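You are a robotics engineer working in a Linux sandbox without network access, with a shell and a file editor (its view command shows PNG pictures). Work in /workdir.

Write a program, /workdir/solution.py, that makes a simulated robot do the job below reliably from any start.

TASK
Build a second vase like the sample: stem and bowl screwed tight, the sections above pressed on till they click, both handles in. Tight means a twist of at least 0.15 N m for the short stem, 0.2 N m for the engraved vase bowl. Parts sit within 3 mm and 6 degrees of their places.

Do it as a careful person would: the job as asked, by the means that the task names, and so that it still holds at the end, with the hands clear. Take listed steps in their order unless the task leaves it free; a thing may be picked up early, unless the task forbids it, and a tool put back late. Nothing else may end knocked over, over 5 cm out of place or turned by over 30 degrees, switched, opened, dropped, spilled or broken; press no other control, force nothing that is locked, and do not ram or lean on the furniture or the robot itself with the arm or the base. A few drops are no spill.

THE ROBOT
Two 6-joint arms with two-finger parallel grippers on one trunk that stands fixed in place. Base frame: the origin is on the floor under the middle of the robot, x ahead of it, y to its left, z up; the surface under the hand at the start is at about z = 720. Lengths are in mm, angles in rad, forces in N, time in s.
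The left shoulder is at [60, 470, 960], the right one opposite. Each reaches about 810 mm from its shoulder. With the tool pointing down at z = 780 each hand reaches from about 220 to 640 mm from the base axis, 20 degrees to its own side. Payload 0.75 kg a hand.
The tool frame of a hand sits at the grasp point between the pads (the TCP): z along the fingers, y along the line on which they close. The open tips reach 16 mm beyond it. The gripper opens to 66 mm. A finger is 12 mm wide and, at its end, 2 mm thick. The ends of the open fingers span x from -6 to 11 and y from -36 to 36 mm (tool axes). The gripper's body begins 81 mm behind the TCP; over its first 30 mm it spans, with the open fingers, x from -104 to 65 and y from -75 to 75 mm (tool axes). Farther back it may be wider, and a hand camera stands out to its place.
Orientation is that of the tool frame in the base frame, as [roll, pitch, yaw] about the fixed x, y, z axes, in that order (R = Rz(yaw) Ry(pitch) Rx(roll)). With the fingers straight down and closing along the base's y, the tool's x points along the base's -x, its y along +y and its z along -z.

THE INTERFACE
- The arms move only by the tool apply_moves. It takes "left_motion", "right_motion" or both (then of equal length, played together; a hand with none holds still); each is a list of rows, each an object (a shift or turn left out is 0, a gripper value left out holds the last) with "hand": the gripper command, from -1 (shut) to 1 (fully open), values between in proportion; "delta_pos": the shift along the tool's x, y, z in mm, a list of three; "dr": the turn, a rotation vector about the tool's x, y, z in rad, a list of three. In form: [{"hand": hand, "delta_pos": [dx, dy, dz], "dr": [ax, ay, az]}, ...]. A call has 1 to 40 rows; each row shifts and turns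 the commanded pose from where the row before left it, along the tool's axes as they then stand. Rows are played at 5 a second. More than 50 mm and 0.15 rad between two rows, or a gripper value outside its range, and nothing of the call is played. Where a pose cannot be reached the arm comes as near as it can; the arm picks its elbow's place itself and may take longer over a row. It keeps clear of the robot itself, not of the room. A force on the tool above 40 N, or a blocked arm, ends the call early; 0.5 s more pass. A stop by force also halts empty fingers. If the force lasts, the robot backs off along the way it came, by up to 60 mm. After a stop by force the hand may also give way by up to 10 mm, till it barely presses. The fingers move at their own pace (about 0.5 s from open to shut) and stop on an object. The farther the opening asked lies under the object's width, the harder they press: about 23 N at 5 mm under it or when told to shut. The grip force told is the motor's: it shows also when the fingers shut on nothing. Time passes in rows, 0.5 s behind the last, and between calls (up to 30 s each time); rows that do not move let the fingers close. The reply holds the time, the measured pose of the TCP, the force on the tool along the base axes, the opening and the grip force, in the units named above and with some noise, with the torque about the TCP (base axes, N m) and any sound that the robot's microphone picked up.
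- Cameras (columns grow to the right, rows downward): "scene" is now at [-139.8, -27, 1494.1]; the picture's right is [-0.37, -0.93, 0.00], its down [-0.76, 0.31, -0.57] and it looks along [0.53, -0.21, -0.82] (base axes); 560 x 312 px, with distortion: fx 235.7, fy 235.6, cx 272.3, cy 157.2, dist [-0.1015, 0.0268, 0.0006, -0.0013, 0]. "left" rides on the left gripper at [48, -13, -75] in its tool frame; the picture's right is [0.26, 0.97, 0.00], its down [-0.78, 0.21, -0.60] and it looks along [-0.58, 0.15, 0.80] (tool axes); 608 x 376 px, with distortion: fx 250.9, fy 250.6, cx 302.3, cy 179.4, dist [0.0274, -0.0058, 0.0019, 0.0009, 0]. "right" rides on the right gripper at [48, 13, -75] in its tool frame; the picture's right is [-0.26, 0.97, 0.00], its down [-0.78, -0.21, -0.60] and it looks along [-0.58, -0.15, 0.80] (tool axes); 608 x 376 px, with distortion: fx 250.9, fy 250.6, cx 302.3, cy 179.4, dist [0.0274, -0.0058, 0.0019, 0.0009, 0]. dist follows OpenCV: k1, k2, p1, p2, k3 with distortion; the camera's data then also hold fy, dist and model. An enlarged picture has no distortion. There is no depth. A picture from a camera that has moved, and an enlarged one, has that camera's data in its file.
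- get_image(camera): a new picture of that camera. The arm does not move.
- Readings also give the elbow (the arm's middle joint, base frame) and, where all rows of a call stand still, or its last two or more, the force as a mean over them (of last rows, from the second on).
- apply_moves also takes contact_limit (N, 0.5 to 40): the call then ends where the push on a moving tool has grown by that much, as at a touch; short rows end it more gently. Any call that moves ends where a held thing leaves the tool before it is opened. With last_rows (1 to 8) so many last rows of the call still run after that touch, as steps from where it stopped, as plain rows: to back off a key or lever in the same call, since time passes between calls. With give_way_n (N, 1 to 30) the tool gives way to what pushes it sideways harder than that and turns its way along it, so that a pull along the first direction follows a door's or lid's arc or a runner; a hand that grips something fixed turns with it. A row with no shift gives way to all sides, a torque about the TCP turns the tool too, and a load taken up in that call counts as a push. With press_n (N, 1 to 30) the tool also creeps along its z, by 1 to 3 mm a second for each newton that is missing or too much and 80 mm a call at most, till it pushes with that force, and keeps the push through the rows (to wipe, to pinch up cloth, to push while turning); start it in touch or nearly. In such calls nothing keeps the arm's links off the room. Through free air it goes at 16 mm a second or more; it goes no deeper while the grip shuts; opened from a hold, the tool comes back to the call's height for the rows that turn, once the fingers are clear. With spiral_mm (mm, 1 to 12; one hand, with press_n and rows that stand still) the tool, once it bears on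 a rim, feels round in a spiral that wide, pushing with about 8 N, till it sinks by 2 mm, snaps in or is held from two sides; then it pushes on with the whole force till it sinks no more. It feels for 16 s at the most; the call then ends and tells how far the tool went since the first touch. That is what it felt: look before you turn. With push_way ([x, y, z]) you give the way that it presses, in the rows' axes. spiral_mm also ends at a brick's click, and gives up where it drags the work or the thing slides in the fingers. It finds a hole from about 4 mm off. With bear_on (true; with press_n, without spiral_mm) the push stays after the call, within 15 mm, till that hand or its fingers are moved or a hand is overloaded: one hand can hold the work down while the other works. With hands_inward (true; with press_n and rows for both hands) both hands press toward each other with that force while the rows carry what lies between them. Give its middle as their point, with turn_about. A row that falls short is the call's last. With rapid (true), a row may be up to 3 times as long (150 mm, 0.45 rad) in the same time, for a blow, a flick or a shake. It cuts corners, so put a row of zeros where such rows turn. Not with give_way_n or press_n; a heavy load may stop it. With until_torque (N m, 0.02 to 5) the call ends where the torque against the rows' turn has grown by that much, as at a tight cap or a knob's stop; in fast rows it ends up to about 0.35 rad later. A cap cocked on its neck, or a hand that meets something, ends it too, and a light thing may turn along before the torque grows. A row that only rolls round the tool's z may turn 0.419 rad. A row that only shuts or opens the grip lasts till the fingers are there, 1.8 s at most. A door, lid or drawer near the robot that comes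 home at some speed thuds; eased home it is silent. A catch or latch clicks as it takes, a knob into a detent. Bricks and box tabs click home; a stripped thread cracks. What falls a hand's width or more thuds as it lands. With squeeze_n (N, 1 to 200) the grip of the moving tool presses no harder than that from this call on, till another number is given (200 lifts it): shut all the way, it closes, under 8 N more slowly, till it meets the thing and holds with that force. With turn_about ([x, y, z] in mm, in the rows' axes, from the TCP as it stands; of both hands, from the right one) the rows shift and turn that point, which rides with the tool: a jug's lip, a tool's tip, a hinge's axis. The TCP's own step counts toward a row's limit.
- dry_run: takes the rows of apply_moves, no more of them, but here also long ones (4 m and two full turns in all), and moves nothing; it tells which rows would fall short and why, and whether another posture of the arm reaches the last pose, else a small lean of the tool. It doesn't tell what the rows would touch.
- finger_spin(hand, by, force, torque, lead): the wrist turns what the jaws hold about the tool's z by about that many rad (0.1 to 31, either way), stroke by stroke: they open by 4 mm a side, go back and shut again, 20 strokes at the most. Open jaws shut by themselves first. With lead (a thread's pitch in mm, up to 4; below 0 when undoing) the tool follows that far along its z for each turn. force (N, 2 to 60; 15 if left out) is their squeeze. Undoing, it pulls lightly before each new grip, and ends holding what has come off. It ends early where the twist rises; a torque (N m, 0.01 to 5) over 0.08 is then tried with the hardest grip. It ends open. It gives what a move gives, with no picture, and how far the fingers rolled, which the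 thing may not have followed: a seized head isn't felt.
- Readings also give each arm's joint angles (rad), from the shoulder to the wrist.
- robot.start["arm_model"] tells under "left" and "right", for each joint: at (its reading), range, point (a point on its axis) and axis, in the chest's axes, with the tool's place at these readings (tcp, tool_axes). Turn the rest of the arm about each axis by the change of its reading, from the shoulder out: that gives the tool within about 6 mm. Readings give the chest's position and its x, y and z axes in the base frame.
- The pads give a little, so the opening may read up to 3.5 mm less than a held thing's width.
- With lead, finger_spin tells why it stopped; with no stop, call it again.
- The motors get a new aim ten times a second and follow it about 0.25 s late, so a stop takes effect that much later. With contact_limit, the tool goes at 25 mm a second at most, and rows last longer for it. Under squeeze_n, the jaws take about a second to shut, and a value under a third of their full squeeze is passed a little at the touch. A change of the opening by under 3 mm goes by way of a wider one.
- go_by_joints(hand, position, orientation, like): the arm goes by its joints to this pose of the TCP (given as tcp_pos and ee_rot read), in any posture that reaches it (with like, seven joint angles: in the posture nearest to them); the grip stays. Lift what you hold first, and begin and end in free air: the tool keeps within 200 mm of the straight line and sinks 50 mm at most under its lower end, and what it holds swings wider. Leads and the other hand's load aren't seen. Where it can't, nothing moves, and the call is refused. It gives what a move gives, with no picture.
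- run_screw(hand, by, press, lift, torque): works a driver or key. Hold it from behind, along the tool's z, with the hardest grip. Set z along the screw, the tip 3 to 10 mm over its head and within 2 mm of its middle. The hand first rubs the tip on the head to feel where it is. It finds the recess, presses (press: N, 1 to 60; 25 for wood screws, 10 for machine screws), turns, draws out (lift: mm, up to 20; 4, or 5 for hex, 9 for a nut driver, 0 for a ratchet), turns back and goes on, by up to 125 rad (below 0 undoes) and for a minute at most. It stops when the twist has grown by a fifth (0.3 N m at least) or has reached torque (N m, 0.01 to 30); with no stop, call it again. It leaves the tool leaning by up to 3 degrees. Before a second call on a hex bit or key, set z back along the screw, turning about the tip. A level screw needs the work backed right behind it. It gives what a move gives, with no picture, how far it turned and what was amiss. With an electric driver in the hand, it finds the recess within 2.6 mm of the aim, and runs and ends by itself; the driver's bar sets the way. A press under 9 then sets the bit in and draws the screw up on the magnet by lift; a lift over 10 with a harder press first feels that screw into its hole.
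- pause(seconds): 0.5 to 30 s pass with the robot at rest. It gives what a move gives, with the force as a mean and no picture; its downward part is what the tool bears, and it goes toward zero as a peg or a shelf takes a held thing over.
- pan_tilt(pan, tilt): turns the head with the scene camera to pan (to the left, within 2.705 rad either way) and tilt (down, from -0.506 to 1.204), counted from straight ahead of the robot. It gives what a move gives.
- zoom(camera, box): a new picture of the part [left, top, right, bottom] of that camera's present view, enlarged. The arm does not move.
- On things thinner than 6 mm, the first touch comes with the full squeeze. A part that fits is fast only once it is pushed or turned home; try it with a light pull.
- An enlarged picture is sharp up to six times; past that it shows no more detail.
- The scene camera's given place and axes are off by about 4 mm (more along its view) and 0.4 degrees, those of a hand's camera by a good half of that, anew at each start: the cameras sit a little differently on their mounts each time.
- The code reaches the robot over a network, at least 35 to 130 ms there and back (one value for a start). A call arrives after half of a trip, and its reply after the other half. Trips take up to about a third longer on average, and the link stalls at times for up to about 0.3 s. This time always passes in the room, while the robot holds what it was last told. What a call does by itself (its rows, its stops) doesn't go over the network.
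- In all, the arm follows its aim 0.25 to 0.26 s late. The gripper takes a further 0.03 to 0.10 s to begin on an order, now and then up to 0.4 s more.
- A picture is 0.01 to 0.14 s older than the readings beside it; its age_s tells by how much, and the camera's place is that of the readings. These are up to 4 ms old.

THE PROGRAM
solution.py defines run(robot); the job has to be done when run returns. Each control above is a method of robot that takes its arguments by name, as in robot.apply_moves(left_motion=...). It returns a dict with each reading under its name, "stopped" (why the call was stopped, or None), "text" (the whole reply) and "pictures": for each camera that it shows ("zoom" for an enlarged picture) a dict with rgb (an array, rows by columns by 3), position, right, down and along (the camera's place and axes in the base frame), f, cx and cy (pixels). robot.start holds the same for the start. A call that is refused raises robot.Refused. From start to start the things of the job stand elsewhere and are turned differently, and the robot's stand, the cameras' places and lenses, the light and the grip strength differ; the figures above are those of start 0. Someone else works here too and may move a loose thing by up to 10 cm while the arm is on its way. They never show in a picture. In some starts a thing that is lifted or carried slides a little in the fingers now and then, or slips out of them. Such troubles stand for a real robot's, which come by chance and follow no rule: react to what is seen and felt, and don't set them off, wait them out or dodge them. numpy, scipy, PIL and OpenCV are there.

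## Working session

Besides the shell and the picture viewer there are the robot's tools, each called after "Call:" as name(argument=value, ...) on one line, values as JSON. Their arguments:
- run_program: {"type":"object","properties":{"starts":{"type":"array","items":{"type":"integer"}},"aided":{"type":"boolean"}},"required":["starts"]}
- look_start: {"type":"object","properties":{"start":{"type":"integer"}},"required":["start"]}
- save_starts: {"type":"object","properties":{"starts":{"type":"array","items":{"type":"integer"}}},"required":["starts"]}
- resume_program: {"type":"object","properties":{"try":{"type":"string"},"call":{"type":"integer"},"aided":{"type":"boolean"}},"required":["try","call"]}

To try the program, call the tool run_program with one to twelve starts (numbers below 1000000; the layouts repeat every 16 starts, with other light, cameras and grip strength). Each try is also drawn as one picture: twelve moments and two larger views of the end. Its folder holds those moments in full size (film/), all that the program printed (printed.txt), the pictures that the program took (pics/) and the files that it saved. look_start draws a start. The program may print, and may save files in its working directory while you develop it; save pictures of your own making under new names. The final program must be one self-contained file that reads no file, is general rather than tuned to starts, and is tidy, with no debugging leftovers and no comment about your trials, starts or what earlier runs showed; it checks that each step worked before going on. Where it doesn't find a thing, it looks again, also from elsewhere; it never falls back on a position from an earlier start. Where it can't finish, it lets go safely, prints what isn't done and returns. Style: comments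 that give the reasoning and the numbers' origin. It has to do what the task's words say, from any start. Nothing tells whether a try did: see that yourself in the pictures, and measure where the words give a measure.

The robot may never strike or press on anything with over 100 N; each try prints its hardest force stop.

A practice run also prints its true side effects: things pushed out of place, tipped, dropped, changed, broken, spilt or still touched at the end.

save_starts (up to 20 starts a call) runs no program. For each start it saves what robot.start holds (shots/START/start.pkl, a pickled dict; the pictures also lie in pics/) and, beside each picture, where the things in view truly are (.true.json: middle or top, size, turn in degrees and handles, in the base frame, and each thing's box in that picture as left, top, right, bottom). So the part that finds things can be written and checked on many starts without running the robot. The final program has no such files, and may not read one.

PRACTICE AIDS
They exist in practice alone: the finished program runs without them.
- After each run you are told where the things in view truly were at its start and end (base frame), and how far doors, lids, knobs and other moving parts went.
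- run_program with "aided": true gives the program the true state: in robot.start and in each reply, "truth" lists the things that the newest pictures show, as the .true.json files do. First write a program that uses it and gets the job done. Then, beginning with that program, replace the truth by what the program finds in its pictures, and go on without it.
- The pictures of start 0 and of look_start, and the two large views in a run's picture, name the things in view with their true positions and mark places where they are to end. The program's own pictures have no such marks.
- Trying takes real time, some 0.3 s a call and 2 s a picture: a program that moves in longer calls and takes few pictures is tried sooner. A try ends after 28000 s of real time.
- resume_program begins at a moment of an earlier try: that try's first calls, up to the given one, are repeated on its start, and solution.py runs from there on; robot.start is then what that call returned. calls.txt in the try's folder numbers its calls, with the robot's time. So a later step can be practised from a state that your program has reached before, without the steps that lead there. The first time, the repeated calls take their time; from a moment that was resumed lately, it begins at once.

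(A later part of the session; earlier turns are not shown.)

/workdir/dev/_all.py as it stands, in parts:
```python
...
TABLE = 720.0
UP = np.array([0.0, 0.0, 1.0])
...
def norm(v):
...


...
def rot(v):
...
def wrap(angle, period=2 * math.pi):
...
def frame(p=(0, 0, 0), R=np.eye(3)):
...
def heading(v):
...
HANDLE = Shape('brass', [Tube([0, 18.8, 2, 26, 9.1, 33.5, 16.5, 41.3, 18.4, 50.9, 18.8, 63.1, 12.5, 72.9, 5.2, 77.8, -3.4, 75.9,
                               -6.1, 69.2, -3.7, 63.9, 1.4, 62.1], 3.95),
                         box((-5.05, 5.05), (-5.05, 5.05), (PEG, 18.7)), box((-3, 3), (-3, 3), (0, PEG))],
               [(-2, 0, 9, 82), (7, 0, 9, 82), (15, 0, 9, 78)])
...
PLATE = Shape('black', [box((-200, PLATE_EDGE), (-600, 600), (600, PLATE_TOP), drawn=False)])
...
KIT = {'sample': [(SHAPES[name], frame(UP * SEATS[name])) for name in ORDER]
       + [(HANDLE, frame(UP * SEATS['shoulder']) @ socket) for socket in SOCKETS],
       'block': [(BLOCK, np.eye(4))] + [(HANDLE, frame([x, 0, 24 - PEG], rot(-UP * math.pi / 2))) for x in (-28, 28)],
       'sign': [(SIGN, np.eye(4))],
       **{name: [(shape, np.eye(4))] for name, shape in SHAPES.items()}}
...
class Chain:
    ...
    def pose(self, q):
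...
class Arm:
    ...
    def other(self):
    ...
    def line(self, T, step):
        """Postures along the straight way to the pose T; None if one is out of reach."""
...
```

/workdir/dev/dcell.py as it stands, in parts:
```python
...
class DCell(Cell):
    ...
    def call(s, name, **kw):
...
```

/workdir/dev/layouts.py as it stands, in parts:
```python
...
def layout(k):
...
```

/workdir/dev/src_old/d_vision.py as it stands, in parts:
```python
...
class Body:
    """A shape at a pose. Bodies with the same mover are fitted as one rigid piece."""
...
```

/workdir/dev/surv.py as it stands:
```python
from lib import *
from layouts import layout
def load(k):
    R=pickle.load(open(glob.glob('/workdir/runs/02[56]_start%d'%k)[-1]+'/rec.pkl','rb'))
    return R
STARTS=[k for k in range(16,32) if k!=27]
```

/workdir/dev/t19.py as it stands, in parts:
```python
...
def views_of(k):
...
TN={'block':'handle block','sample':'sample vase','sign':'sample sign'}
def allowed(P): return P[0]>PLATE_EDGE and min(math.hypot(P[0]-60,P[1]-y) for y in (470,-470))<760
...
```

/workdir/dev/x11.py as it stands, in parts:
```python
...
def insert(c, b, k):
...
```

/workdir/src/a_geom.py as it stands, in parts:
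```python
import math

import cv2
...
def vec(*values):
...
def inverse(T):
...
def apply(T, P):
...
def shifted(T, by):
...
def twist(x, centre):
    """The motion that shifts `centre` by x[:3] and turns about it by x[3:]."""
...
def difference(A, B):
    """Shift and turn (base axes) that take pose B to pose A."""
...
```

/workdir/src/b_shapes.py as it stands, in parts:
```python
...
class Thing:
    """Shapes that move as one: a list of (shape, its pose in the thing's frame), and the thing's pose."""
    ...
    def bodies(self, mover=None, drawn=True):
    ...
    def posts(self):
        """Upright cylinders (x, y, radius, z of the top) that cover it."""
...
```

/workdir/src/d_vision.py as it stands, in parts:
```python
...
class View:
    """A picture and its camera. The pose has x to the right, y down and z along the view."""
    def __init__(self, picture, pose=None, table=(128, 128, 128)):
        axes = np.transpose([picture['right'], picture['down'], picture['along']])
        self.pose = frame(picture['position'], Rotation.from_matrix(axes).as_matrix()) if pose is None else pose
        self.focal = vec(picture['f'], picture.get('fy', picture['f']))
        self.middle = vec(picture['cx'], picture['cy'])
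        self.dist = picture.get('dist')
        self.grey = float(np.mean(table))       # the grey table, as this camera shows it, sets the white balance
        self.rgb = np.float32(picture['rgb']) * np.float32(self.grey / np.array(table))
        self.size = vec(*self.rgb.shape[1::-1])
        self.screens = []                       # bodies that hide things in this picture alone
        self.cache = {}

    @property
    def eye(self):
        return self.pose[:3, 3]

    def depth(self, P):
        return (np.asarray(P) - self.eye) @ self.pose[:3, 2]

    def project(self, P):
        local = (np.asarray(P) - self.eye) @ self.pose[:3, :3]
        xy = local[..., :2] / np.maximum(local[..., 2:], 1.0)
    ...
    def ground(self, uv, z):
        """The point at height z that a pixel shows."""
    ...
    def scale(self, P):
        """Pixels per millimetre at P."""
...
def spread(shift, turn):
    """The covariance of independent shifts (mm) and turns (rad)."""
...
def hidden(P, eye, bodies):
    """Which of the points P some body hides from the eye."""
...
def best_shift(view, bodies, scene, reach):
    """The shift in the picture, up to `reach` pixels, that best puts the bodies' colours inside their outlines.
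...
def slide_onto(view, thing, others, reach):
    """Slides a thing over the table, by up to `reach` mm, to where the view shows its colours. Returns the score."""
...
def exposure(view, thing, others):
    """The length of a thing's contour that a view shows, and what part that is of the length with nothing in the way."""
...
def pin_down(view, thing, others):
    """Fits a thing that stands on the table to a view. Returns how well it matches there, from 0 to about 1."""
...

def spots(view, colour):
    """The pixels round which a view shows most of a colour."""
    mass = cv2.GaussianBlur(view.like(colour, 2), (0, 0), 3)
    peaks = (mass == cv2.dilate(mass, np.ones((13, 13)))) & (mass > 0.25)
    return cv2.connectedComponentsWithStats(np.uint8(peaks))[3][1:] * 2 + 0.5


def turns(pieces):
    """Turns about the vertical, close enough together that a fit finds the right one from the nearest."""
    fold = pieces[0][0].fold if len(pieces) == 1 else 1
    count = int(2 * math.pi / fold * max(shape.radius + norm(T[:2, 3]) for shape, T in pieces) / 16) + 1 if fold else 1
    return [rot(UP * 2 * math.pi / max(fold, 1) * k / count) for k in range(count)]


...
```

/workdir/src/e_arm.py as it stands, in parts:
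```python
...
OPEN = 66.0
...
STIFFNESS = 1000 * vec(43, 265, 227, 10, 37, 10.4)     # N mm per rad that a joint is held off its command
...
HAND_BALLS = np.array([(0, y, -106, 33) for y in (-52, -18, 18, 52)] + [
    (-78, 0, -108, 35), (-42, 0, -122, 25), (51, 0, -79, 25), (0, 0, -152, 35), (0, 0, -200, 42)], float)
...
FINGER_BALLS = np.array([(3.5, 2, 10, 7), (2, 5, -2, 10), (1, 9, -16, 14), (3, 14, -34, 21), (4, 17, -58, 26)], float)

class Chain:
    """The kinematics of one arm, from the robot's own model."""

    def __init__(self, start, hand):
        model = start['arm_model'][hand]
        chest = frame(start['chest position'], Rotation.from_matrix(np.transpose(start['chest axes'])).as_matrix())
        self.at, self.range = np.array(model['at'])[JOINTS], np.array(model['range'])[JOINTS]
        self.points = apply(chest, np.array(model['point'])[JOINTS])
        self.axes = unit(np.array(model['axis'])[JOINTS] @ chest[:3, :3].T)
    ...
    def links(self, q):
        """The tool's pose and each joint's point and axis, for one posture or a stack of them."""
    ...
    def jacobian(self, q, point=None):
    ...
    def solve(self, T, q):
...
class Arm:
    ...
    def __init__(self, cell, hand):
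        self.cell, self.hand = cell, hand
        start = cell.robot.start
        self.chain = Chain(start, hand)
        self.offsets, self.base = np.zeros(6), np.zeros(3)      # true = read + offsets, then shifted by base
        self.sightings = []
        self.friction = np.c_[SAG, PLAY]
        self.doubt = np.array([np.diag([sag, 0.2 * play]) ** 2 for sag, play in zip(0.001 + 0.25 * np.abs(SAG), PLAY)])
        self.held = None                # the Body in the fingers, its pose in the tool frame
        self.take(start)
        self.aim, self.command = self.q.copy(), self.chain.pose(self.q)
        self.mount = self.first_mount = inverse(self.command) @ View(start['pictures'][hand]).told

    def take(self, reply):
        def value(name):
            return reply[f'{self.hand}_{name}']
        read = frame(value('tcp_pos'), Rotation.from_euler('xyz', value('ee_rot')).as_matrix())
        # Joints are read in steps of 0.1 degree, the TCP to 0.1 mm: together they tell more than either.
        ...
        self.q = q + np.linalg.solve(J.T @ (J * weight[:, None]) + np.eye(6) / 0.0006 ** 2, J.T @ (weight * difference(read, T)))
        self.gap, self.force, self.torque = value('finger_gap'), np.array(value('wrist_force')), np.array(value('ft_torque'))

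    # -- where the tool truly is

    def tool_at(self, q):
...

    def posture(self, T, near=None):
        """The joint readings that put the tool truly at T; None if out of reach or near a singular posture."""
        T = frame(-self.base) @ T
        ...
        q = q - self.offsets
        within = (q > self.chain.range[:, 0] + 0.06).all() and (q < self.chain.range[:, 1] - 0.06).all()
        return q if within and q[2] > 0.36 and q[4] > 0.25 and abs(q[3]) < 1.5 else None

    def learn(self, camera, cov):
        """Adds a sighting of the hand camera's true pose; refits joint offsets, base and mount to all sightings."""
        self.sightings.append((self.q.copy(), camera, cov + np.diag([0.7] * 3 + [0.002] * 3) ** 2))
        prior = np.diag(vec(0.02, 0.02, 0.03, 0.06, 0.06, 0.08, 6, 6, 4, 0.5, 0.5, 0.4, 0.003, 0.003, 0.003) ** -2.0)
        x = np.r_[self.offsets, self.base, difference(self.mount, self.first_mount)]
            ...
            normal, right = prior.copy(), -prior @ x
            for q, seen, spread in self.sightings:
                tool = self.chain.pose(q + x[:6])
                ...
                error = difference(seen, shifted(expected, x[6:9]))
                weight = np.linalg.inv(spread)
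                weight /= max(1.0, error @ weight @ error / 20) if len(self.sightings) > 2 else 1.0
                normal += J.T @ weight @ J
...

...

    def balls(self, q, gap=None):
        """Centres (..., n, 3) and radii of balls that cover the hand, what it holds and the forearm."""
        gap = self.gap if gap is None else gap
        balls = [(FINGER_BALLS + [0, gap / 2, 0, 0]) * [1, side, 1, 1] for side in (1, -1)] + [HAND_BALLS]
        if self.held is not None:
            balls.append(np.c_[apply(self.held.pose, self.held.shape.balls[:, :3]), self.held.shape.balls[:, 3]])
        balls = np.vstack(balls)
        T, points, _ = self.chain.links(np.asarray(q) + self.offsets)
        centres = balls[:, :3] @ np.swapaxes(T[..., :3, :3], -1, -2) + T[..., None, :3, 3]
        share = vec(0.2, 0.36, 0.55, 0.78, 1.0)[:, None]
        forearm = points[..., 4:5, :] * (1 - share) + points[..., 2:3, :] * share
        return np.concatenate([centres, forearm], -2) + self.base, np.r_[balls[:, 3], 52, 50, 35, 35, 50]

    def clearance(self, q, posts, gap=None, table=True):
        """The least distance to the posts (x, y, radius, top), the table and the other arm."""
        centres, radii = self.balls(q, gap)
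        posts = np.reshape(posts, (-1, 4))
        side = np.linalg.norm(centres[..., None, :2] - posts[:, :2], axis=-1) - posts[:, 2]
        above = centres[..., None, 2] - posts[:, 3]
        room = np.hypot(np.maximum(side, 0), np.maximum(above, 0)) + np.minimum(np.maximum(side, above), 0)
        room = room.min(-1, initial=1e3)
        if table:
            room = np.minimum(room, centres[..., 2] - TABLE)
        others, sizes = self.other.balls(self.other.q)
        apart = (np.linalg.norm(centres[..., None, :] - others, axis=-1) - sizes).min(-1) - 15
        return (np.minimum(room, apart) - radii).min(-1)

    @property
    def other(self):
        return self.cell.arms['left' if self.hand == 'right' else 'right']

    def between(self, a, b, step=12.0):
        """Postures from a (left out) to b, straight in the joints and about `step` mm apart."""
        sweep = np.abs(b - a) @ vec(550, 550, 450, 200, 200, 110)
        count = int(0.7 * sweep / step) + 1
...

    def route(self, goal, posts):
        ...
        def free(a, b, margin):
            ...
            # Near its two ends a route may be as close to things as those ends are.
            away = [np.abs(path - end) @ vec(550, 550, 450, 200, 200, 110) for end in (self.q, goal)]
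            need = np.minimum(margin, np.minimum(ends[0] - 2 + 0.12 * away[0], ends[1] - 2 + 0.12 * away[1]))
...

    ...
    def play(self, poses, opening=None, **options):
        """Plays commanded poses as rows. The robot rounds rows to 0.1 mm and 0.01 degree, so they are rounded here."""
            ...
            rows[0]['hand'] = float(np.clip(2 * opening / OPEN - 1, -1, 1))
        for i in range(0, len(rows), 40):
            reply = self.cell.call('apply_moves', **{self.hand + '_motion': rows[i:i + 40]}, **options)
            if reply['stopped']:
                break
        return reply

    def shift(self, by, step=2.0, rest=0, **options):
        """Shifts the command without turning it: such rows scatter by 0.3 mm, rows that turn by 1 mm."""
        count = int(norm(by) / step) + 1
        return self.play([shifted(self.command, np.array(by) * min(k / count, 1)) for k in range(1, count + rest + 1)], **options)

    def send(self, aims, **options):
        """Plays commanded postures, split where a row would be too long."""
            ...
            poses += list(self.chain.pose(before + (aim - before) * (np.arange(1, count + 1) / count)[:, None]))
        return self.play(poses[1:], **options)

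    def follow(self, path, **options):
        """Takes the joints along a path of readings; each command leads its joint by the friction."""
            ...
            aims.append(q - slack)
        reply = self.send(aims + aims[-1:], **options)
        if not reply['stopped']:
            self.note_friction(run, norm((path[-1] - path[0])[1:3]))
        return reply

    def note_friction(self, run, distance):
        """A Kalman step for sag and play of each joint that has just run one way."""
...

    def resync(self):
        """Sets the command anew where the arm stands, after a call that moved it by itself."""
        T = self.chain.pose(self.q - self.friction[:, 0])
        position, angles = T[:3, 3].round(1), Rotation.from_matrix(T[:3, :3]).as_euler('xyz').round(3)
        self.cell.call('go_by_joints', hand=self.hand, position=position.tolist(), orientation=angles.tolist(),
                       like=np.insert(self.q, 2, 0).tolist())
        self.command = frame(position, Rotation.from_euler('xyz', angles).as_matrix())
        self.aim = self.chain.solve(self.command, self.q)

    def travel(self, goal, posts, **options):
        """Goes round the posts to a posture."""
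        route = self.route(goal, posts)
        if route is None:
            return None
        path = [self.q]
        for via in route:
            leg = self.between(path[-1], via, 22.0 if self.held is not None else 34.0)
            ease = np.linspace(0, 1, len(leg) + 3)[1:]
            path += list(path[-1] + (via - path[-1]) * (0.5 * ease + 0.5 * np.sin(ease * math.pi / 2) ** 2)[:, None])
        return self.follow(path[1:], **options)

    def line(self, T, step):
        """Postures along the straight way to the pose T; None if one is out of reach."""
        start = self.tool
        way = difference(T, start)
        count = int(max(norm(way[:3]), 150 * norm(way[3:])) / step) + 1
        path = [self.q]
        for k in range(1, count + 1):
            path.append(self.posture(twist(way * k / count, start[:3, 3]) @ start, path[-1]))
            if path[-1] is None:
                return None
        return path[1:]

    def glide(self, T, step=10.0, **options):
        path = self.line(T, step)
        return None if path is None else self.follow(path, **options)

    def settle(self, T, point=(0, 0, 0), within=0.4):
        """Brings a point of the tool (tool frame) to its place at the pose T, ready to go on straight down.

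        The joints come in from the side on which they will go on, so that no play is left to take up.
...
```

```bash
cd /workdir; python3 - <<'EOF'
p='src/d_vision.py'; s=open(p).read()
i=s.index('def turns(pieces)')
s=s[:i]+'''def turns(fold, radius):
    """Turns about the vertical that move a point at that radius by 16 mm at most: a fit finds the rest."""
    count = int(2 * math.pi / fold * radius / 16) + 1 if fold else 1
    return [rot(UP * 2 * math.pi / max(fold, 1) * k / count) for k in range(count)]


def candidates(views, pieces, others, allowed):
    """Places where the views may show a thing, as (match, thing), each fitted in the view that shows it best."""
    shape, rough, tried, chosen = pieces[0][0], [], [], []      # the lowest piece leads the search
    seen = [(view, view.ground(uv, TABLE + shape.height / 3), norm(uv / view.size - 0.5))
            for view in views for uv in spots(view, shape.colour)]
    for view, P, _ in sorted(seen, key=lambda spot: spot[2]):
        if allowed(P) and all(norm(P - Q) > 0.5 * shape.radius for Q in tried) \\
                and not hidden(P[None], view.eye, others + view.screens)[0]:
            tried.append(P)
            for R in turns(shape.fold, shape.radius):
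                thing = Thing(pieces[:1], frame([*P[:2], TABLE], R))
                rough.append((slide_onto(view, thing, others, shape.radius + 8), thing))
    for score, thing in sorted(rough, key=lambda pair: -pair[0]):
        if score > 0.25 and len(chosen) < 4 and all(norm(thing.place - other.place) > 8 for other in chosen):
            chosen.append(Thing(pieces, thing.pose))
    for thing in chosen:
        view = max(views, key=lambda v: v.scale(thing.middle) * exposure(v, thing, others)[0] ** 3)
        handles = [piece for piece in pieces if piece[0] is HANDLE]
        if handles:     # they settle the turn that the lowest piece leaves open
            options = [Thing(handles, thing.pose @ frame(R=R)) for R in (turns(1, 4) if shape.fold else turns(2, 70))]
            thing.pose = max(options, key=lambda o: best_shift(view, o.bodies(), others, 6 * view.scale(o.middle))[1]).pose
        yield pin_down(view, thing, others), thing
'''
open(p,'w').write(s)
EOF
cd dev; time (python3 t19.py 16 17 18 19 20 21 22 23 > /tmp/a.txt & python3 t19.py 24 25 26 28 29 30 31 > /tmp/b.txt; wait); cat /tmp/a.txt /tmp/b.txt
```

```text
16 sample 0.00/0.11 | block 0.66/0.12 2s | sign 1.02/0.14 2s | foot 0.77/0.27 | bead 0.92/0.12 | stem 0.88/0.48:sampl | bowl 0.79/0.24 | band 0.76/0.11 | shoulder 0.71/0.19 | collar 0.79/0.18 | neck 0.88/0.10 | knop 0.74/0.35 | mouth 0.68/0.19
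17 sample 0.53/0.08 | block 0.70/0.08 | sign 1.04/0.16 2s | foot 0.55/0.59:sampl | bead 0.80/0.15 | stem 0.78/0.32 | bowl 0.75/0.35 | band 0.75/0.08 | shoulder 0.57/0.28 | collar 0.80/0.16 | neck 0.76/0.10 | knop 0.81/0.38:stem | mouth 0.62/0.16
18 sample 0.58/0.02 3s | block 0.63/0.15 2s | sign 1.06/0.30 | foot 0.71/0.48:sampl | bead 0.74/0.11 | stem 0.81/0.39:knop | bowl 0.76/0.24 | band 0.72/0.00 | shoulder 0.56/0.25 | collar 0.70/0.13 | neck 0.87/0.14 | knop 0.74/0.31 | mouth 0.54/0.22
19 sample 0.68/0.03 2s | block 0.64/0.18 2s | sign 1.05/0.51:sampl | foot 0.85/0.58:sampl | bead 0.63/0.14 | stem 0.87/0.46:sampl | bowl 0.67/0.25 | band 0.83/0.00 | shoulder 0.49/0.41:sampl | collar 0.81/0.07 | neck 0.67/0.15 | knop 0.67/0.53:sampl | mouth 0.68/0.32
20 sample 0.00/0.06 | block 0.72/0.10 2s | sign 1.01/0.00 3s | foot 0.66/0.34 | bead 0.77/0.12 | stem 0.82/0.40:sampl | bowl 0.81/0.19 | band 0.83/0.11 | shoulder 0.63/0.20 | collar 0.76/0.12 | neck 0.79/0.15 | knop 0.62/0.36:stem | mouth 0.62/0.19
21 sample 0.00/0.09 2s | block 0.73/0.13 3s | sign 1.05/0.09 3s | foot 0.76/0.22 | bead 0.70/0.41:sampl | stem 0.83/0.38:sampl | bowl 0.67/0.22 | band 0.79/0.09 | shoulder 0.72/0.19 2s | collar 0.82/0.15 | neck 0.80/0.13 | knop 0.65/0.42:sampl | mouth 0.65/0.17
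22 sample 0.00/0.05 3s | block 0.72/0.12 2s | sign 1.05/0.46:sampl 3s | foot 0.75/0.24 | bead 0.83/0.41:sampl | stem 0.88/0.43:sampl | bowl 0.72/0.31 | band 0.76/0.10 | shoulder 0.61/0.23 | collar 0.74/0.12 | neck 0.89/0.15 | knop 0.00/0.39:sampl | mouth 0.59/0.28
23 sample 0.00/0.07 2s | block 0.76/0.10 3s | sign 1.04/0.09 2s | foot 0.89/0.22 | bead 0.66/0.38:sampl | stem 0.90/0.45:knop | bowl 0.80/0.37:foot | band 0.87/0.09 | shoulder 0.79/0.18 2s | collar 0.82/0.15 | neck 0.88/0.07 | knop 0.80/0.42:stem | mouth 0.61/0.20
24 sample 0.65/0.02 | block 0.67/0.16 | sign 1.04/0.00 4s | foot 0.75/0.21 | bead 0.94/0.20 | stem 0.82/0.39:knop | bowl 0.72/0.21 | band 0.84/0.07 | shoulder 0.64/0.24 | collar 0.89/0.15 | neck 0.83/0.23 | knop 0.68/0.44:stem | mouth 0.74/0.18
25 sample 0.60/0.02 2s | block 0.74/0.08 | sign 0.97/0.20 | foot 0.66/0.22 | bead 0.70/0.16 | stem 0.77/0.34 | bowl 0.74/0.23 | band 0.80/0.06 | shoulder 0.70/0.20 | collar 0.69/0.10 | neck 0.74/0.12 | knop 0.69/0.30 | mouth 0.72/0.15
26 sample 0.00/0.07 2s | block 0.72/0.09 3s | sign 1.03/0.11 2s | foot 0.77/0.22 | bead 0.64/0.37:sampl | stem 0.80/0.40:knop | bowl 0.73/0.21 | band 0.80/0.08 | shoulder 0.69/0.20 2s | collar 0.73/0.10 | neck 0.84/0.19 | knop 0.60/0.37:stem | mouth 0.73/0.24
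28 sample 0.00/0.04 2s | block 0.70/0.12 2s | sign 1.02/0.06 3s | foot 0.86/0.41:sampl | bead 0.80/0.44:sampl | stem 0.88/0.37:knop | bowl 0.78/0.34 | band 0.81/0.11 | shoulder 0.77/0.23 | collar 0.85/0.12 | neck 0.76/0.11 | knop 0.81/0.37:sampl | mouth 0.60/0.18
29 sample 0.00/0.05 3s | block 0.71/0.13 2s | sign 1.02/0.41:[ 354. -315.] 3s | foot 0.66/0.22 | bead 0.69/0.13 | stem 0.74/0.39:sampl | bowl 0.72/0.36:foot | band 0.75/0.13 | shoulder 0.58/0.19 | collar 0.80/0.12 | neck 0.72/0.12 | knop 0.69/0.36:sampl | mouth 0.64/0.25
30 sample 0.53/0.04 3s | block 0.77/0.29 2s | sign 1.05/0.00 | foot 0.43/0.58:sampl | bead 0.00/0.10 | stem 0.80/0.36:knop | bowl 0.71/0.32 | band 0.81/0.03 | shoulder 0.55/0.36:sampl | collar 0.87/0.16 | neck 0.83/0.14 | knop 0.72/0.38:stem | mouth 0.57/0.20
31 sample 0.49/0.03 3s | block 0.69/0.07 3s | sign 1.01/0.21 3s | foot 0.75/0.26 | bead 0.81/0.13 | stem 0.75/0.40:sampl | bowl 0.78/0.20 | band 0.79/0.04 | shoulder 0.75/0.23 | collar 0.50/0.13 | neck 0.82/0.17 | knop 0.73/0.36:stem | mouth 0.66/0.18
real	1m30.570s
user	2m49.626s
sys	0m0.413s
```

```bash
cd /workdir; python3 - <<'EOF'
p='src/d_vision.py'; s=open(p).read()
i=s.index('def candidates(')
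s=s[:i]+'''def candidates(views, pieces, others, allowed):
    """Places where the views may show a thing, as (match, thing), each fitted in the view that shows it best."""
    trunk, handles = ([piece for piece in pieces if (piece[0] is HANDLE) == which] for which in (False, True))
    # One piece's colour leads the search: copper if there is any, since little else has it.
    shape, place = next((piece for piece in trunk if piece[0].colour == 'copper'), trunk[0])
    seen = [(view, view.ground(uv, TABLE + place[2, 3] + shape.height / 2), norm(uv / view.size - 0.5))
            for view in views for uv in spots(view, shape.colour)]
    rough, tried, chosen = [], [], []
    for view, P, _ in sorted(seen, key=lambda spot: spot[2]):
        if allowed(P) and all(norm(P - Q) > 0.5 * shape.radius for Q in tried) \\
                and not hidden(P[None] + UP * shape.height / 2, view.eye, others + view.screens)[0]:
            tried.append(P)
            for R in turns(shape.fold, shape.radius):
                thing = Thing(trunk, frame([*P[:2], TABLE], R))
                rough.append((slide_onto(view, thing, others, shape.radius + 8), thing))
    for score, thing in sorted(rough, key=lambda pair: -pair[0]):
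        if score > 0.25 and len(chosen) < 4 and all(norm(thing.place - other.place) > 8 for other in chosen):
            chosen.append(Thing(pieces, thing.pose))
    for thing in chosen:
        view = max(views, key=lambda v: v.scale(thing.middle) * exposure(v, thing, others)[0] ** 3)
        if handles:     # they settle the turn that the rest leaves open
            options = [Thing(handles, thing.pose @ frame(R=R)) for R in (turns(1, 4) if shape.fold else turns(2, 70))]
            thing.pose = max(options, key=lambda o: best_shift(view, o.bodies(), others, 6 * view.scale(o.middle))[1]).pose
        yield pin_down(view, thing, others), thing


def overlap(a, b):
    """Whether two things would stand in each other."""
    first, second = (np.array([post for post in thing.posts()]) for thing in (a, b))
    apart = np.linalg.norm(first[:, None, :2] - second[:, :2], axis=-1)
    return (apart < 0.7 * (first[:, None, 2] + second[:, 2])).any()


def search(views, wanted, known, allowed):
    """Finds the wanted things (name: pieces) in the views, beside the known ones. The best matches are given out first."""
    found = {}
    # The big things come first, so that their brass is not taken for loose parts.
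    for names in [[name] for name in wanted if len(wanted[name]) > 1] + [[name for name in wanted if len(wanted[name]) == 1]]:
        others = [body for thing in [*known, *found.values()] for body in thing.bodies(drawn=False)]
        matches = [(*match, name) for name in names for match in candidates(views, wanted[name], others, allowed)]
        for match, thing, name in sorted(matches, key=lambda entry: -entry[0]):
            # Right parts match by 0.5 to 0.9 and wrong ones by less; in a stack fewer edges show.
            if match > (0.5 if len(thing.pieces) == 1 else 0.3) and name not in found \\
                    and not any(overlap(thing, other) for other in [*known, *found.values()]):
                found[name] = thing
                thing.match = match
    return found
'''
s=s.replace("np.array([post for post in thing.posts()])","np.array(thing.posts())")
open(p,'w').write(s)
EOF
cat > dev/t20.py <<'EOF'
from t19 import *
for k in [int(a) for a in sys.argv[1:]] or STARTS:
    V=views_of(k); L=layout(k%16); t=time.time(); F=search(V,KIT,[],allowed); line=[]
    if 'sample sign' not in L: L['sample sign']=dict(centre=np.array(L['sample vase']['centre'])+[-80,-20,0],yaw=-90)
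    E={n:F[n].place[:2]-L[TN.get(n,n)]['centre'][:2] for n in F}; m=np.median(list(E.values()),axis=0)
    for n in KIT:
        if n not in F: line.append('MISSING '+n); continue
        e=norm(E[n]-m); dy=math.degrees(wrap(heading(F[n].pose[:3,0])-math.radians(L[TN.get(n,n)]['yaw']),2*math.pi/{'sample':2,'shoulder':2,'mouth':8}.get(n,1)))
        if e>3 or F[n].match<0.55 or (n in('sample','shoulder','block','mouth') and abs(dy)>4): line.append('%s %.2f e%.1f y%.0f'%(n,F[n].match,e,dy if n in('sample','shoulder','block','mouth') else 0))
    print(k,'%.0fs'%(time.time()-t),m,' | '.join(line),flush=True)
EOF
cd dev; time (python3 t20.py 16 17 18 19 20 21 22 23 > /tmp/a.txt & python3 t20.py 24 25 26 28 29 30 31 > /tmp/b.txt; wait); cat /tmp/a.txt /tmp/b.txt
```

```text
16 11s [4.32 4.97] 
17 9s [-1.71 -3.71] sample 0.53 e2.3 y-0
18 11s [-6.99  0.64] sample 0.58 e5.6 y0 | bead 0.74 e3.9 y0 | shoulder 0.57 e4.0 y0 | neck 0.87 e7.8 y0 | knop 0.74 e4.1 y0 | mouth 0.53 e3.4 y-0
19 12s [-0.94 14.53] sample 0.68 e4.6 y1 | MISSING shoulder
20 13s [7.73 2.76] 
21 12s [1.3  2.01] 
22 9s [-8.02  4.23] sample 0.52 e1.6 y0 | sign 1.05 e3.2 y0 | MISSING knop
23 13s [-0.67  5.03] shoulder 0.78 e4.1 y-1 | collar 0.80 e3.3 y0
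24 14s [-1.41  8.01] 
25 11s [ 8.43 -9.26] sample 0.60 e4.4 y-1 | block 0.74 e3.6 y-0 | sign 0.97 e4.5 y0 | neck 0.74 e4.0 y0
26 13s [3.87 5.09] 
28 16s [-2.35  3.2 ] 
29 11s [-3.88  5.62] sample 0.47 e0.9 y0
30 11s [-2.34  3.  ] sample 0.53 e1.0 y0 | MISSING foot | MISSING bead | mouth 0.54 e1.5 y-0
31 13s [ 0.77 -5.93] sample 0.50 e7.1 y-1 | block 0.69 e6.8 y-1 | sign 1.01 e7.9 y0 | bead 0.81 e4.0 y0 | stem 0.73 e7.3 y0 | bowl 0.78 e3.3 y0 | shoulder 0.74 e4.1 y-1 | collar 0.51 e2.9 y0 | knop 0.73 e5.0 y0 | mouth 0.66 e6.4 y-0
real	1m31.657s
user	2m53.408s
sys	0m0.507s
```

```bash
cd /workdir; python3 - <<'EOF'
p='src/d_vision.py'; s=open(p).read()
s=s.replace('''        self.screens = []                       # bodies that hide things in this picture alone
        self.cache = {}
''','''        self.fingers = []                       # of the camera's own hand, as bodies in the camera's frame
        self.cache = {}

    @property
    def screens(self):
        """The parts of the robot that hide things in this picture."""
        return [Body(PLATE, np.eye(4))] + [Body(body.shape, self.pose @ body.pose) for body in self.fingers]
''')
s=s.replace('''                found[name] = thing
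                thing.match = match
''','''                found[name] = thing
''')
s=s.replace('''            # Right parts match by 0.5 to 0.9 and wrong ones by less; in a stack fewer edges show.
            if match > (0.5 if len(thing.pieces) == 1 else 0.3) and name not in found \\
                    and not any(overlap(thing, other) for other in [*known, *found.values()]):
''','''            if match > enough(thing) and name not in found \\
                    and not any(overlap(thing, other) for other in [*known, *found.values()]):
''')
s=s.replace('''def spots(view, colour):''','''def enough(thing):
    """Right parts match by 0.5 to 0.9 and wrong ones by less; in a stack fewer edges show."""
    return 0.48 if len(thing.pieces) == 1 else 0.3


def spots(view, colour):''')
open(p,'w').write(s)

p='src/e_arm.py'; s=open(p).read()
s=s.replace('''class Chain:''','''PAD, TIP = 3.5, 16.0            # the middle of the pads (tool x) and their tips (tool z)
SWEEP = vec(550, 550, 450, 200, 200, 110)       # how far each joint moves the hand, in mm per rad


class Trouble(Exception):
    """A step that went wrong."""


class Chain:''')
s=s.replace("float)\n\n\nPAD, TIP","float)\nPAD, TIP")
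s=s.replace("        self.held = None                # the Body in the fingers, its pose in the tool frame\n",
"        self.held, self.hold, self.width = None, None, 0.0      # the Thing in the fingers, its pose in the tool frame, the gap\n")
s=s.replace("View(start['pictures'][hand]).told","View(start['pictures'][hand]).pose")
s=s.replace('''np.array(value('ft_torque'))
''','''np.array(value('ft_torque'))
        if self.held is not None:
            self.held.pose = self.tool @ self.hold
''')
i=s.index("    def learn(self"); j=s.index("        prior = np.diag(vec(0.02")
s=s[:i]+'''    def learn(self):
        """Fits joint offsets, base and mount to the sightings: (posture, the hand camera's true pose, its covariance)."""
'''+s[j:]
s=s.replace("            for q, seen, spread in self.sightings:","            for q, seen, cov in self.sightings:").replace("weight = np.linalg.inv(spread)\n","weight = np.linalg.inv(2 * cov + spread(0.7, 0.002))\n")
i=s.index("    def balls(self"); j=s.index("    @property\n    def other")
s=s[:i]+'''    def balls(self, q, gap=None):
        """Centres (..., n, 3) and radii of balls that cover what the hand holds, the fingers, the hand and the forearm."""
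        gap = self.gap if gap is None else gap
        balls = [(FINGER_BALLS + [0, gap / 2, 0, 0]) * [1, side, 1, 1] for side in (1, -1)] + [HAND_BALLS]
        if self.held is not None:
            balls.insert(0, np.c_[apply(self.hold, self.held.shape.balls[:, :3]), self.held.shape.balls[:, 3]])
        balls = np.vstack(balls)
        T, points, _ = self.chain.links(np.asarray(q) + self.offsets)
        centres = balls[:, :3] @ np.swapaxes(T[..., :3, :3], -1, -2) + T[..., None, :3, 3]
        part = vec(0.2, 0.36, 0.55, 0.78, 1.0)[:, None]
        forearm = points[..., 4:5, :] * (1 - part) + points[..., 2:3, :] * part
        return np.concatenate([centres, forearm], -2) + self.base, np.r_[balls[:, 3], 52, 50, 35, 35, 50]

    def clearance(self, q, posts, gap=None, low=False, against=None):
        """The least distance to the posts (x, y, radius, top), the cell's floor and the other arm.

        low: the fingers may go under the floor. against: postures of the other arm, if not its present one.
        """
        centres, radii = self.balls(q, gap)
        posts = np.reshape(posts, (-1, 4))
        side = np.linalg.norm(centres[..., None, :2] - posts[:, :2], axis=-1) - posts[:, 2]
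        above = centres[..., None, 2] - posts[:, 3]
        room = np.hypot(np.maximum(side, 0), np.maximum(above, 0)) + np.minimum(np.maximum(side, above), 0)
        room = room.min(-1, initial=1e3)
        first = -len(HAND_BALLS) - 5 if low else 0
        room[..., first:] = np.minimum(room[..., first:], centres[..., first:, 2] - self.cell.floor)
        for posture in [self.other.q] if against is None else against:
            others, sizes = self.other.balls(posture, OPEN)
            room = np.minimum(room, (np.linalg.norm(centres[..., None, :] - others, axis=-1) - sizes).min(-1) - 15)
        return (room - radii).min(-1)

'''+s[j:]
s=s.replace("np.abs(b - a) @ vec(550, 550, 450, 200, 200, 110)","np.abs(b - a) @ SWEEP").replace("np.abs(path - end) @ vec(550, 550, 450, 200, 200, 110)","np.abs(path - end) @ SWEEP")
i=s.index("        for i in range(0, len(rows), 40):"); j=s.index("    def shift(self")
s=s[:i]+'''        for i in range(0, len(rows), 40):
            reply = self.cell.call('apply_moves', **{self.hand + '_motion': rows[i:i + 40]}, **options)
            lost = self.held is not None and self.gap < 0.6 * self.width
            if lost:
                self.held = None
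            if reply['stopped'] or 'short by' in reply['text']:
                self.resync()
                raise Trouble(f"the {self.hand} arm stopped: {reply['stopped'] or 'out of reach'}")
            if lost:
                raise Trouble(f'the {self.hand} hand lost its load')

'''+s[j:]
s=s.replace('''        reply = self.send(aims + aims[-1:], **options)
        if not reply['stopped']:
            self.note_friction(run, norm((path[-1] - path[0])[1:3]))
        return reply
''','''        self.send(aims + aims[-1:], **options)
        self.note_friction(run, norm((path[-1] - path[0])[1:3]))
''')
s=s.replace("        return self.play([shifted(self.command, np.array(by) * min(k / count, 1)) for k in range(1, count + rest + 1)], **options)","        self.play([shifted(self.command, np.array(by) * k / count) for k in range(1, count + 1)])").replace("def shift(self, by, step=2.0, rest=0, **options):","def shift(self, by, step=2.0):")
s=s.replace("        return self.play(poses[1:], **options)","        self.play(poses[1:], **options)")
i=s.index("    def resync(self)")
s=s[:i]+'''    def resync(self):
        """Sets the command anew where the arm stands: no reading tells it after a call that ended early."""
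        T = self.chain.pose(self.q - self.friction[:, 0])
        position, angles = T[:3, 3].round(1), Rotation.from_matrix(T[:3, :3]).as_euler('xyz').round(3)
        self.command = frame(position, Rotation.from_euler('xyz', angles).as_matrix())
        self.aim = self.q - self.friction[:, 0]
        with contextlib.suppress(self.cell.robot.Refused):
            self.cell.call('go_by_joints', hand=self.hand, position=position.tolist(), orientation=angles.tolist(),
                           like=np.insert(self.q, 2, 0).tolist())

    def travel(self, goal, posts, **options):
        """Goes round the posts to a posture. False if there is no way."""
        route = self.route(goal, posts)
        if route is None:
            return False
        path = [self.q]
        for via in route:
            leg = self.between(path[-1], via, 22.0 if self.held is not None else 34.0)
            ease = np.linspace(0, 1, len(leg) + 3)[1:]
            path += list(path[-1] + (via - path[-1]) * (0.5 * ease + 0.5 * np.sin(ease * math.pi / 2) ** 2)[:, None])
        self.follow(path[1:], **options)
        return True

    def glide(self, T, step=8.0, **options):
        """Goes straight to the pose T, by about `step` mm a row."""
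        start = self.tool
        way = difference(T, start)
        count = int(max(norm(way[:3]), 150 * norm(way[3:])) / step) + 1
        path = [self.q]
        for k in range(1, count + 1):
            path.append(self.posture(twist(way * k / count, start[:3, 3]) @ start, path[-1], loosely=True))
            if path[-1] is None:
                raise Trouble(f'the {self.hand} arm cannot go straight on')
        self.follow(path[1:], **options)

    def rise(self, by):
        self.glide(shifted(self.tool, UP * by))

    def settle(self, T, point=(0, 0, 0), within=0.4):
        """Brings a point of the tool (tool frame) to its place at the pose T, ready to go on straight down.

        The joints come in from the side on which they will go on, so that no play is left to take up.
        """
        q = self.posture(T, self.q, loosely=True)
        if q is None:
            raise Trouble(f'the {self.hand} arm cannot reach its place')
        J = self.chain.jacobian(q + self.offsets)[1]
        way = np.sign(np.linalg.solve(J, vec(0, 0, -1, 0, 0, 0))[:3]) * [0, 1, 1] + [1, 0, 0]
        lead = way * vec(0.005, 0.007, 0.014)
        lead = np.r_[lead, np.linalg.solve(J[3:, 3:], -J[3:, :3] @ lead)]
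        for _ in range(4):
            self.follow([q - 1.7 * lead, q - lead])
            for part in (0.55, 0.8, 0.9, 0.9):
                self.shift(part * (apply(T, point) - apply(self.tool, point)), 4.0)
                error = apply(T, point) - apply(self.tool, point)
                if norm(error[:2]) < within and abs(error[2]) < 1.0 + within:
                    return

    def lower(self, T, point=(0, 0, 0), step=4.0):
        """Shifts down from a settled pose till a point of the tool is at its place at the pose T."""
        def way():
            return apply(T, point) - apply(self.tool, point)
        if way()[2] < -3:
            self.shift(UP * (way()[2] + 2), step)
        for _ in range(3):
            if way()[2] < -0.5:
                self.shift(way() * [0.7, 0.7, 0.9])

    def close_on(self, thing, width):
        """Shuts the fingers on a thing and checks that they stopped at its width."""
        self.play([self.command] * 4, 0)
        if not 0.6 * width < self.gap < width + 4.5:
            raise Trouble(f'the fingers stopped at {self.gap:.0f} mm instead of {width:.0f}')
        self.held, self.hold, self.width = thing, inverse(self.tool) @ thing.pose, self.gap

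    def let_go(self, opening):
        self.held = None
        self.play([self.command] * 4, min(opening, OPEN))

    def press(self, force, rows=2):
        """Presses down with what the hand holds, by commanding the soft joints beyond where they stand.

        Friction swallows about 5 N of the force.
        """
        J = self.chain.jacobian(self.q + self.offsets, self.held.place - self.base)[1]
        aim = self.q - self.friction[:, 0] - J[2] * force / STIFFNESS
        self.send([self.aim + (aim - self.aim) * min(k / rows, 1) for k in range(1, rows + 2)])

    def roll(self, angle):
        count = int(abs(angle) / 0.4) + 1
        self.play([self.command @ frame(R=rot([0, 0, angle * k / count])) for k in range(1, count + 1)])

    def orbit(self, angle, sink=0.0):
        """Turns the hand about the line between the middles of its pads, while it sinks by so many mm."""
        count = int(abs(angle) / 0.14) + 1
        self.play([shifted(self.command @ twist(vec(0, 0, 0, 0, 0, angle * k / count), vec(PAD, 0, 0)), -UP * sink * k / count)
                   for k in range(1, count + 1)])
'''
s=s.replace('''    def posture(self, T, near=None):
        """The joint readings that put the tool truly at T; None if out of reach or near a singular posture."""''','''    def posture(self, T, near=None, loosely=False):
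        """The joint readings that put the tool truly at T; None if out of reach or near a singular posture.

        Plans keep a reserve, which the corrections on the spot (loosely) may use up.
        """''')
s=s.replace('''        within = (q > self.chain.range[:, 0] + 0.06).all() and (q < self.chain.range[:, 1] - 0.06).all()
        return q if within and q[2] > 0.36 and q[4] > 0.25 and abs(q[3]) < 1.5 else None''','''        reserve = 0.04 if loosely else 0.14
        within = (q > self.chain.range[:, 0] + reserve).all() and (q < self.chain.range[:, 1] - reserve).all()
        return q if within and q[2] > 0.22 + 2 * reserve and q[4] > 0.16 + reserve and abs(q[3]) < 1.6 - reserve else None''')
open(p,'w').write(s)
p='src/a_geom.py'; s=open(p).read()
s=s.replace("import math\n","import contextlib\nimport math\n")
open(p,'w').write(s)
EOF
python3 - <<'EOF'
import pickle,numpy as np
s=pickle.load(open('/workdir/shots/0/start.pkl','rb'))
print(s.keys()); print(np.round(s['arm_model']['left']['range'],2)); print(np.round(s['arm_model']['right']['range'],2))
EOF
```

```text
dict_keys(['stopped', 'text', 'time_s', 'left_tcp_pos', 'left_ee_rot', 'left_wrist_force', 'left_ft_torque', 'left_finger_gap', 'left_grasp_force', 'left_joint angles', 'left_elbow', 'right_tcp_pos', 'right_ee_rot', 'right_wrist_force', 'right_ft_torque', 'right_finger_gap', 'right_grasp_force', 'right_joint angles', 'right_elbow', 'chest position', 'chest axes', 'head pan, tilt', 'pictures', 'arm_model'])
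[[-3.05  3.05]
 [-1.82  1.22]
 [ 0.    0.  ]
 [ 0.03  3.11]
 [-3.05  3.05]
 [-1.83  2.2 ]
 [-3.05  3.05]]
[[-3.05  3.05]
 [-1.82  1.22]
 [ 0.    0.  ]
 [ 0.03  3.11]
 [-3.05  3.05]
 [-1.83  2.2 ]
 [-3.05  3.05]]
```

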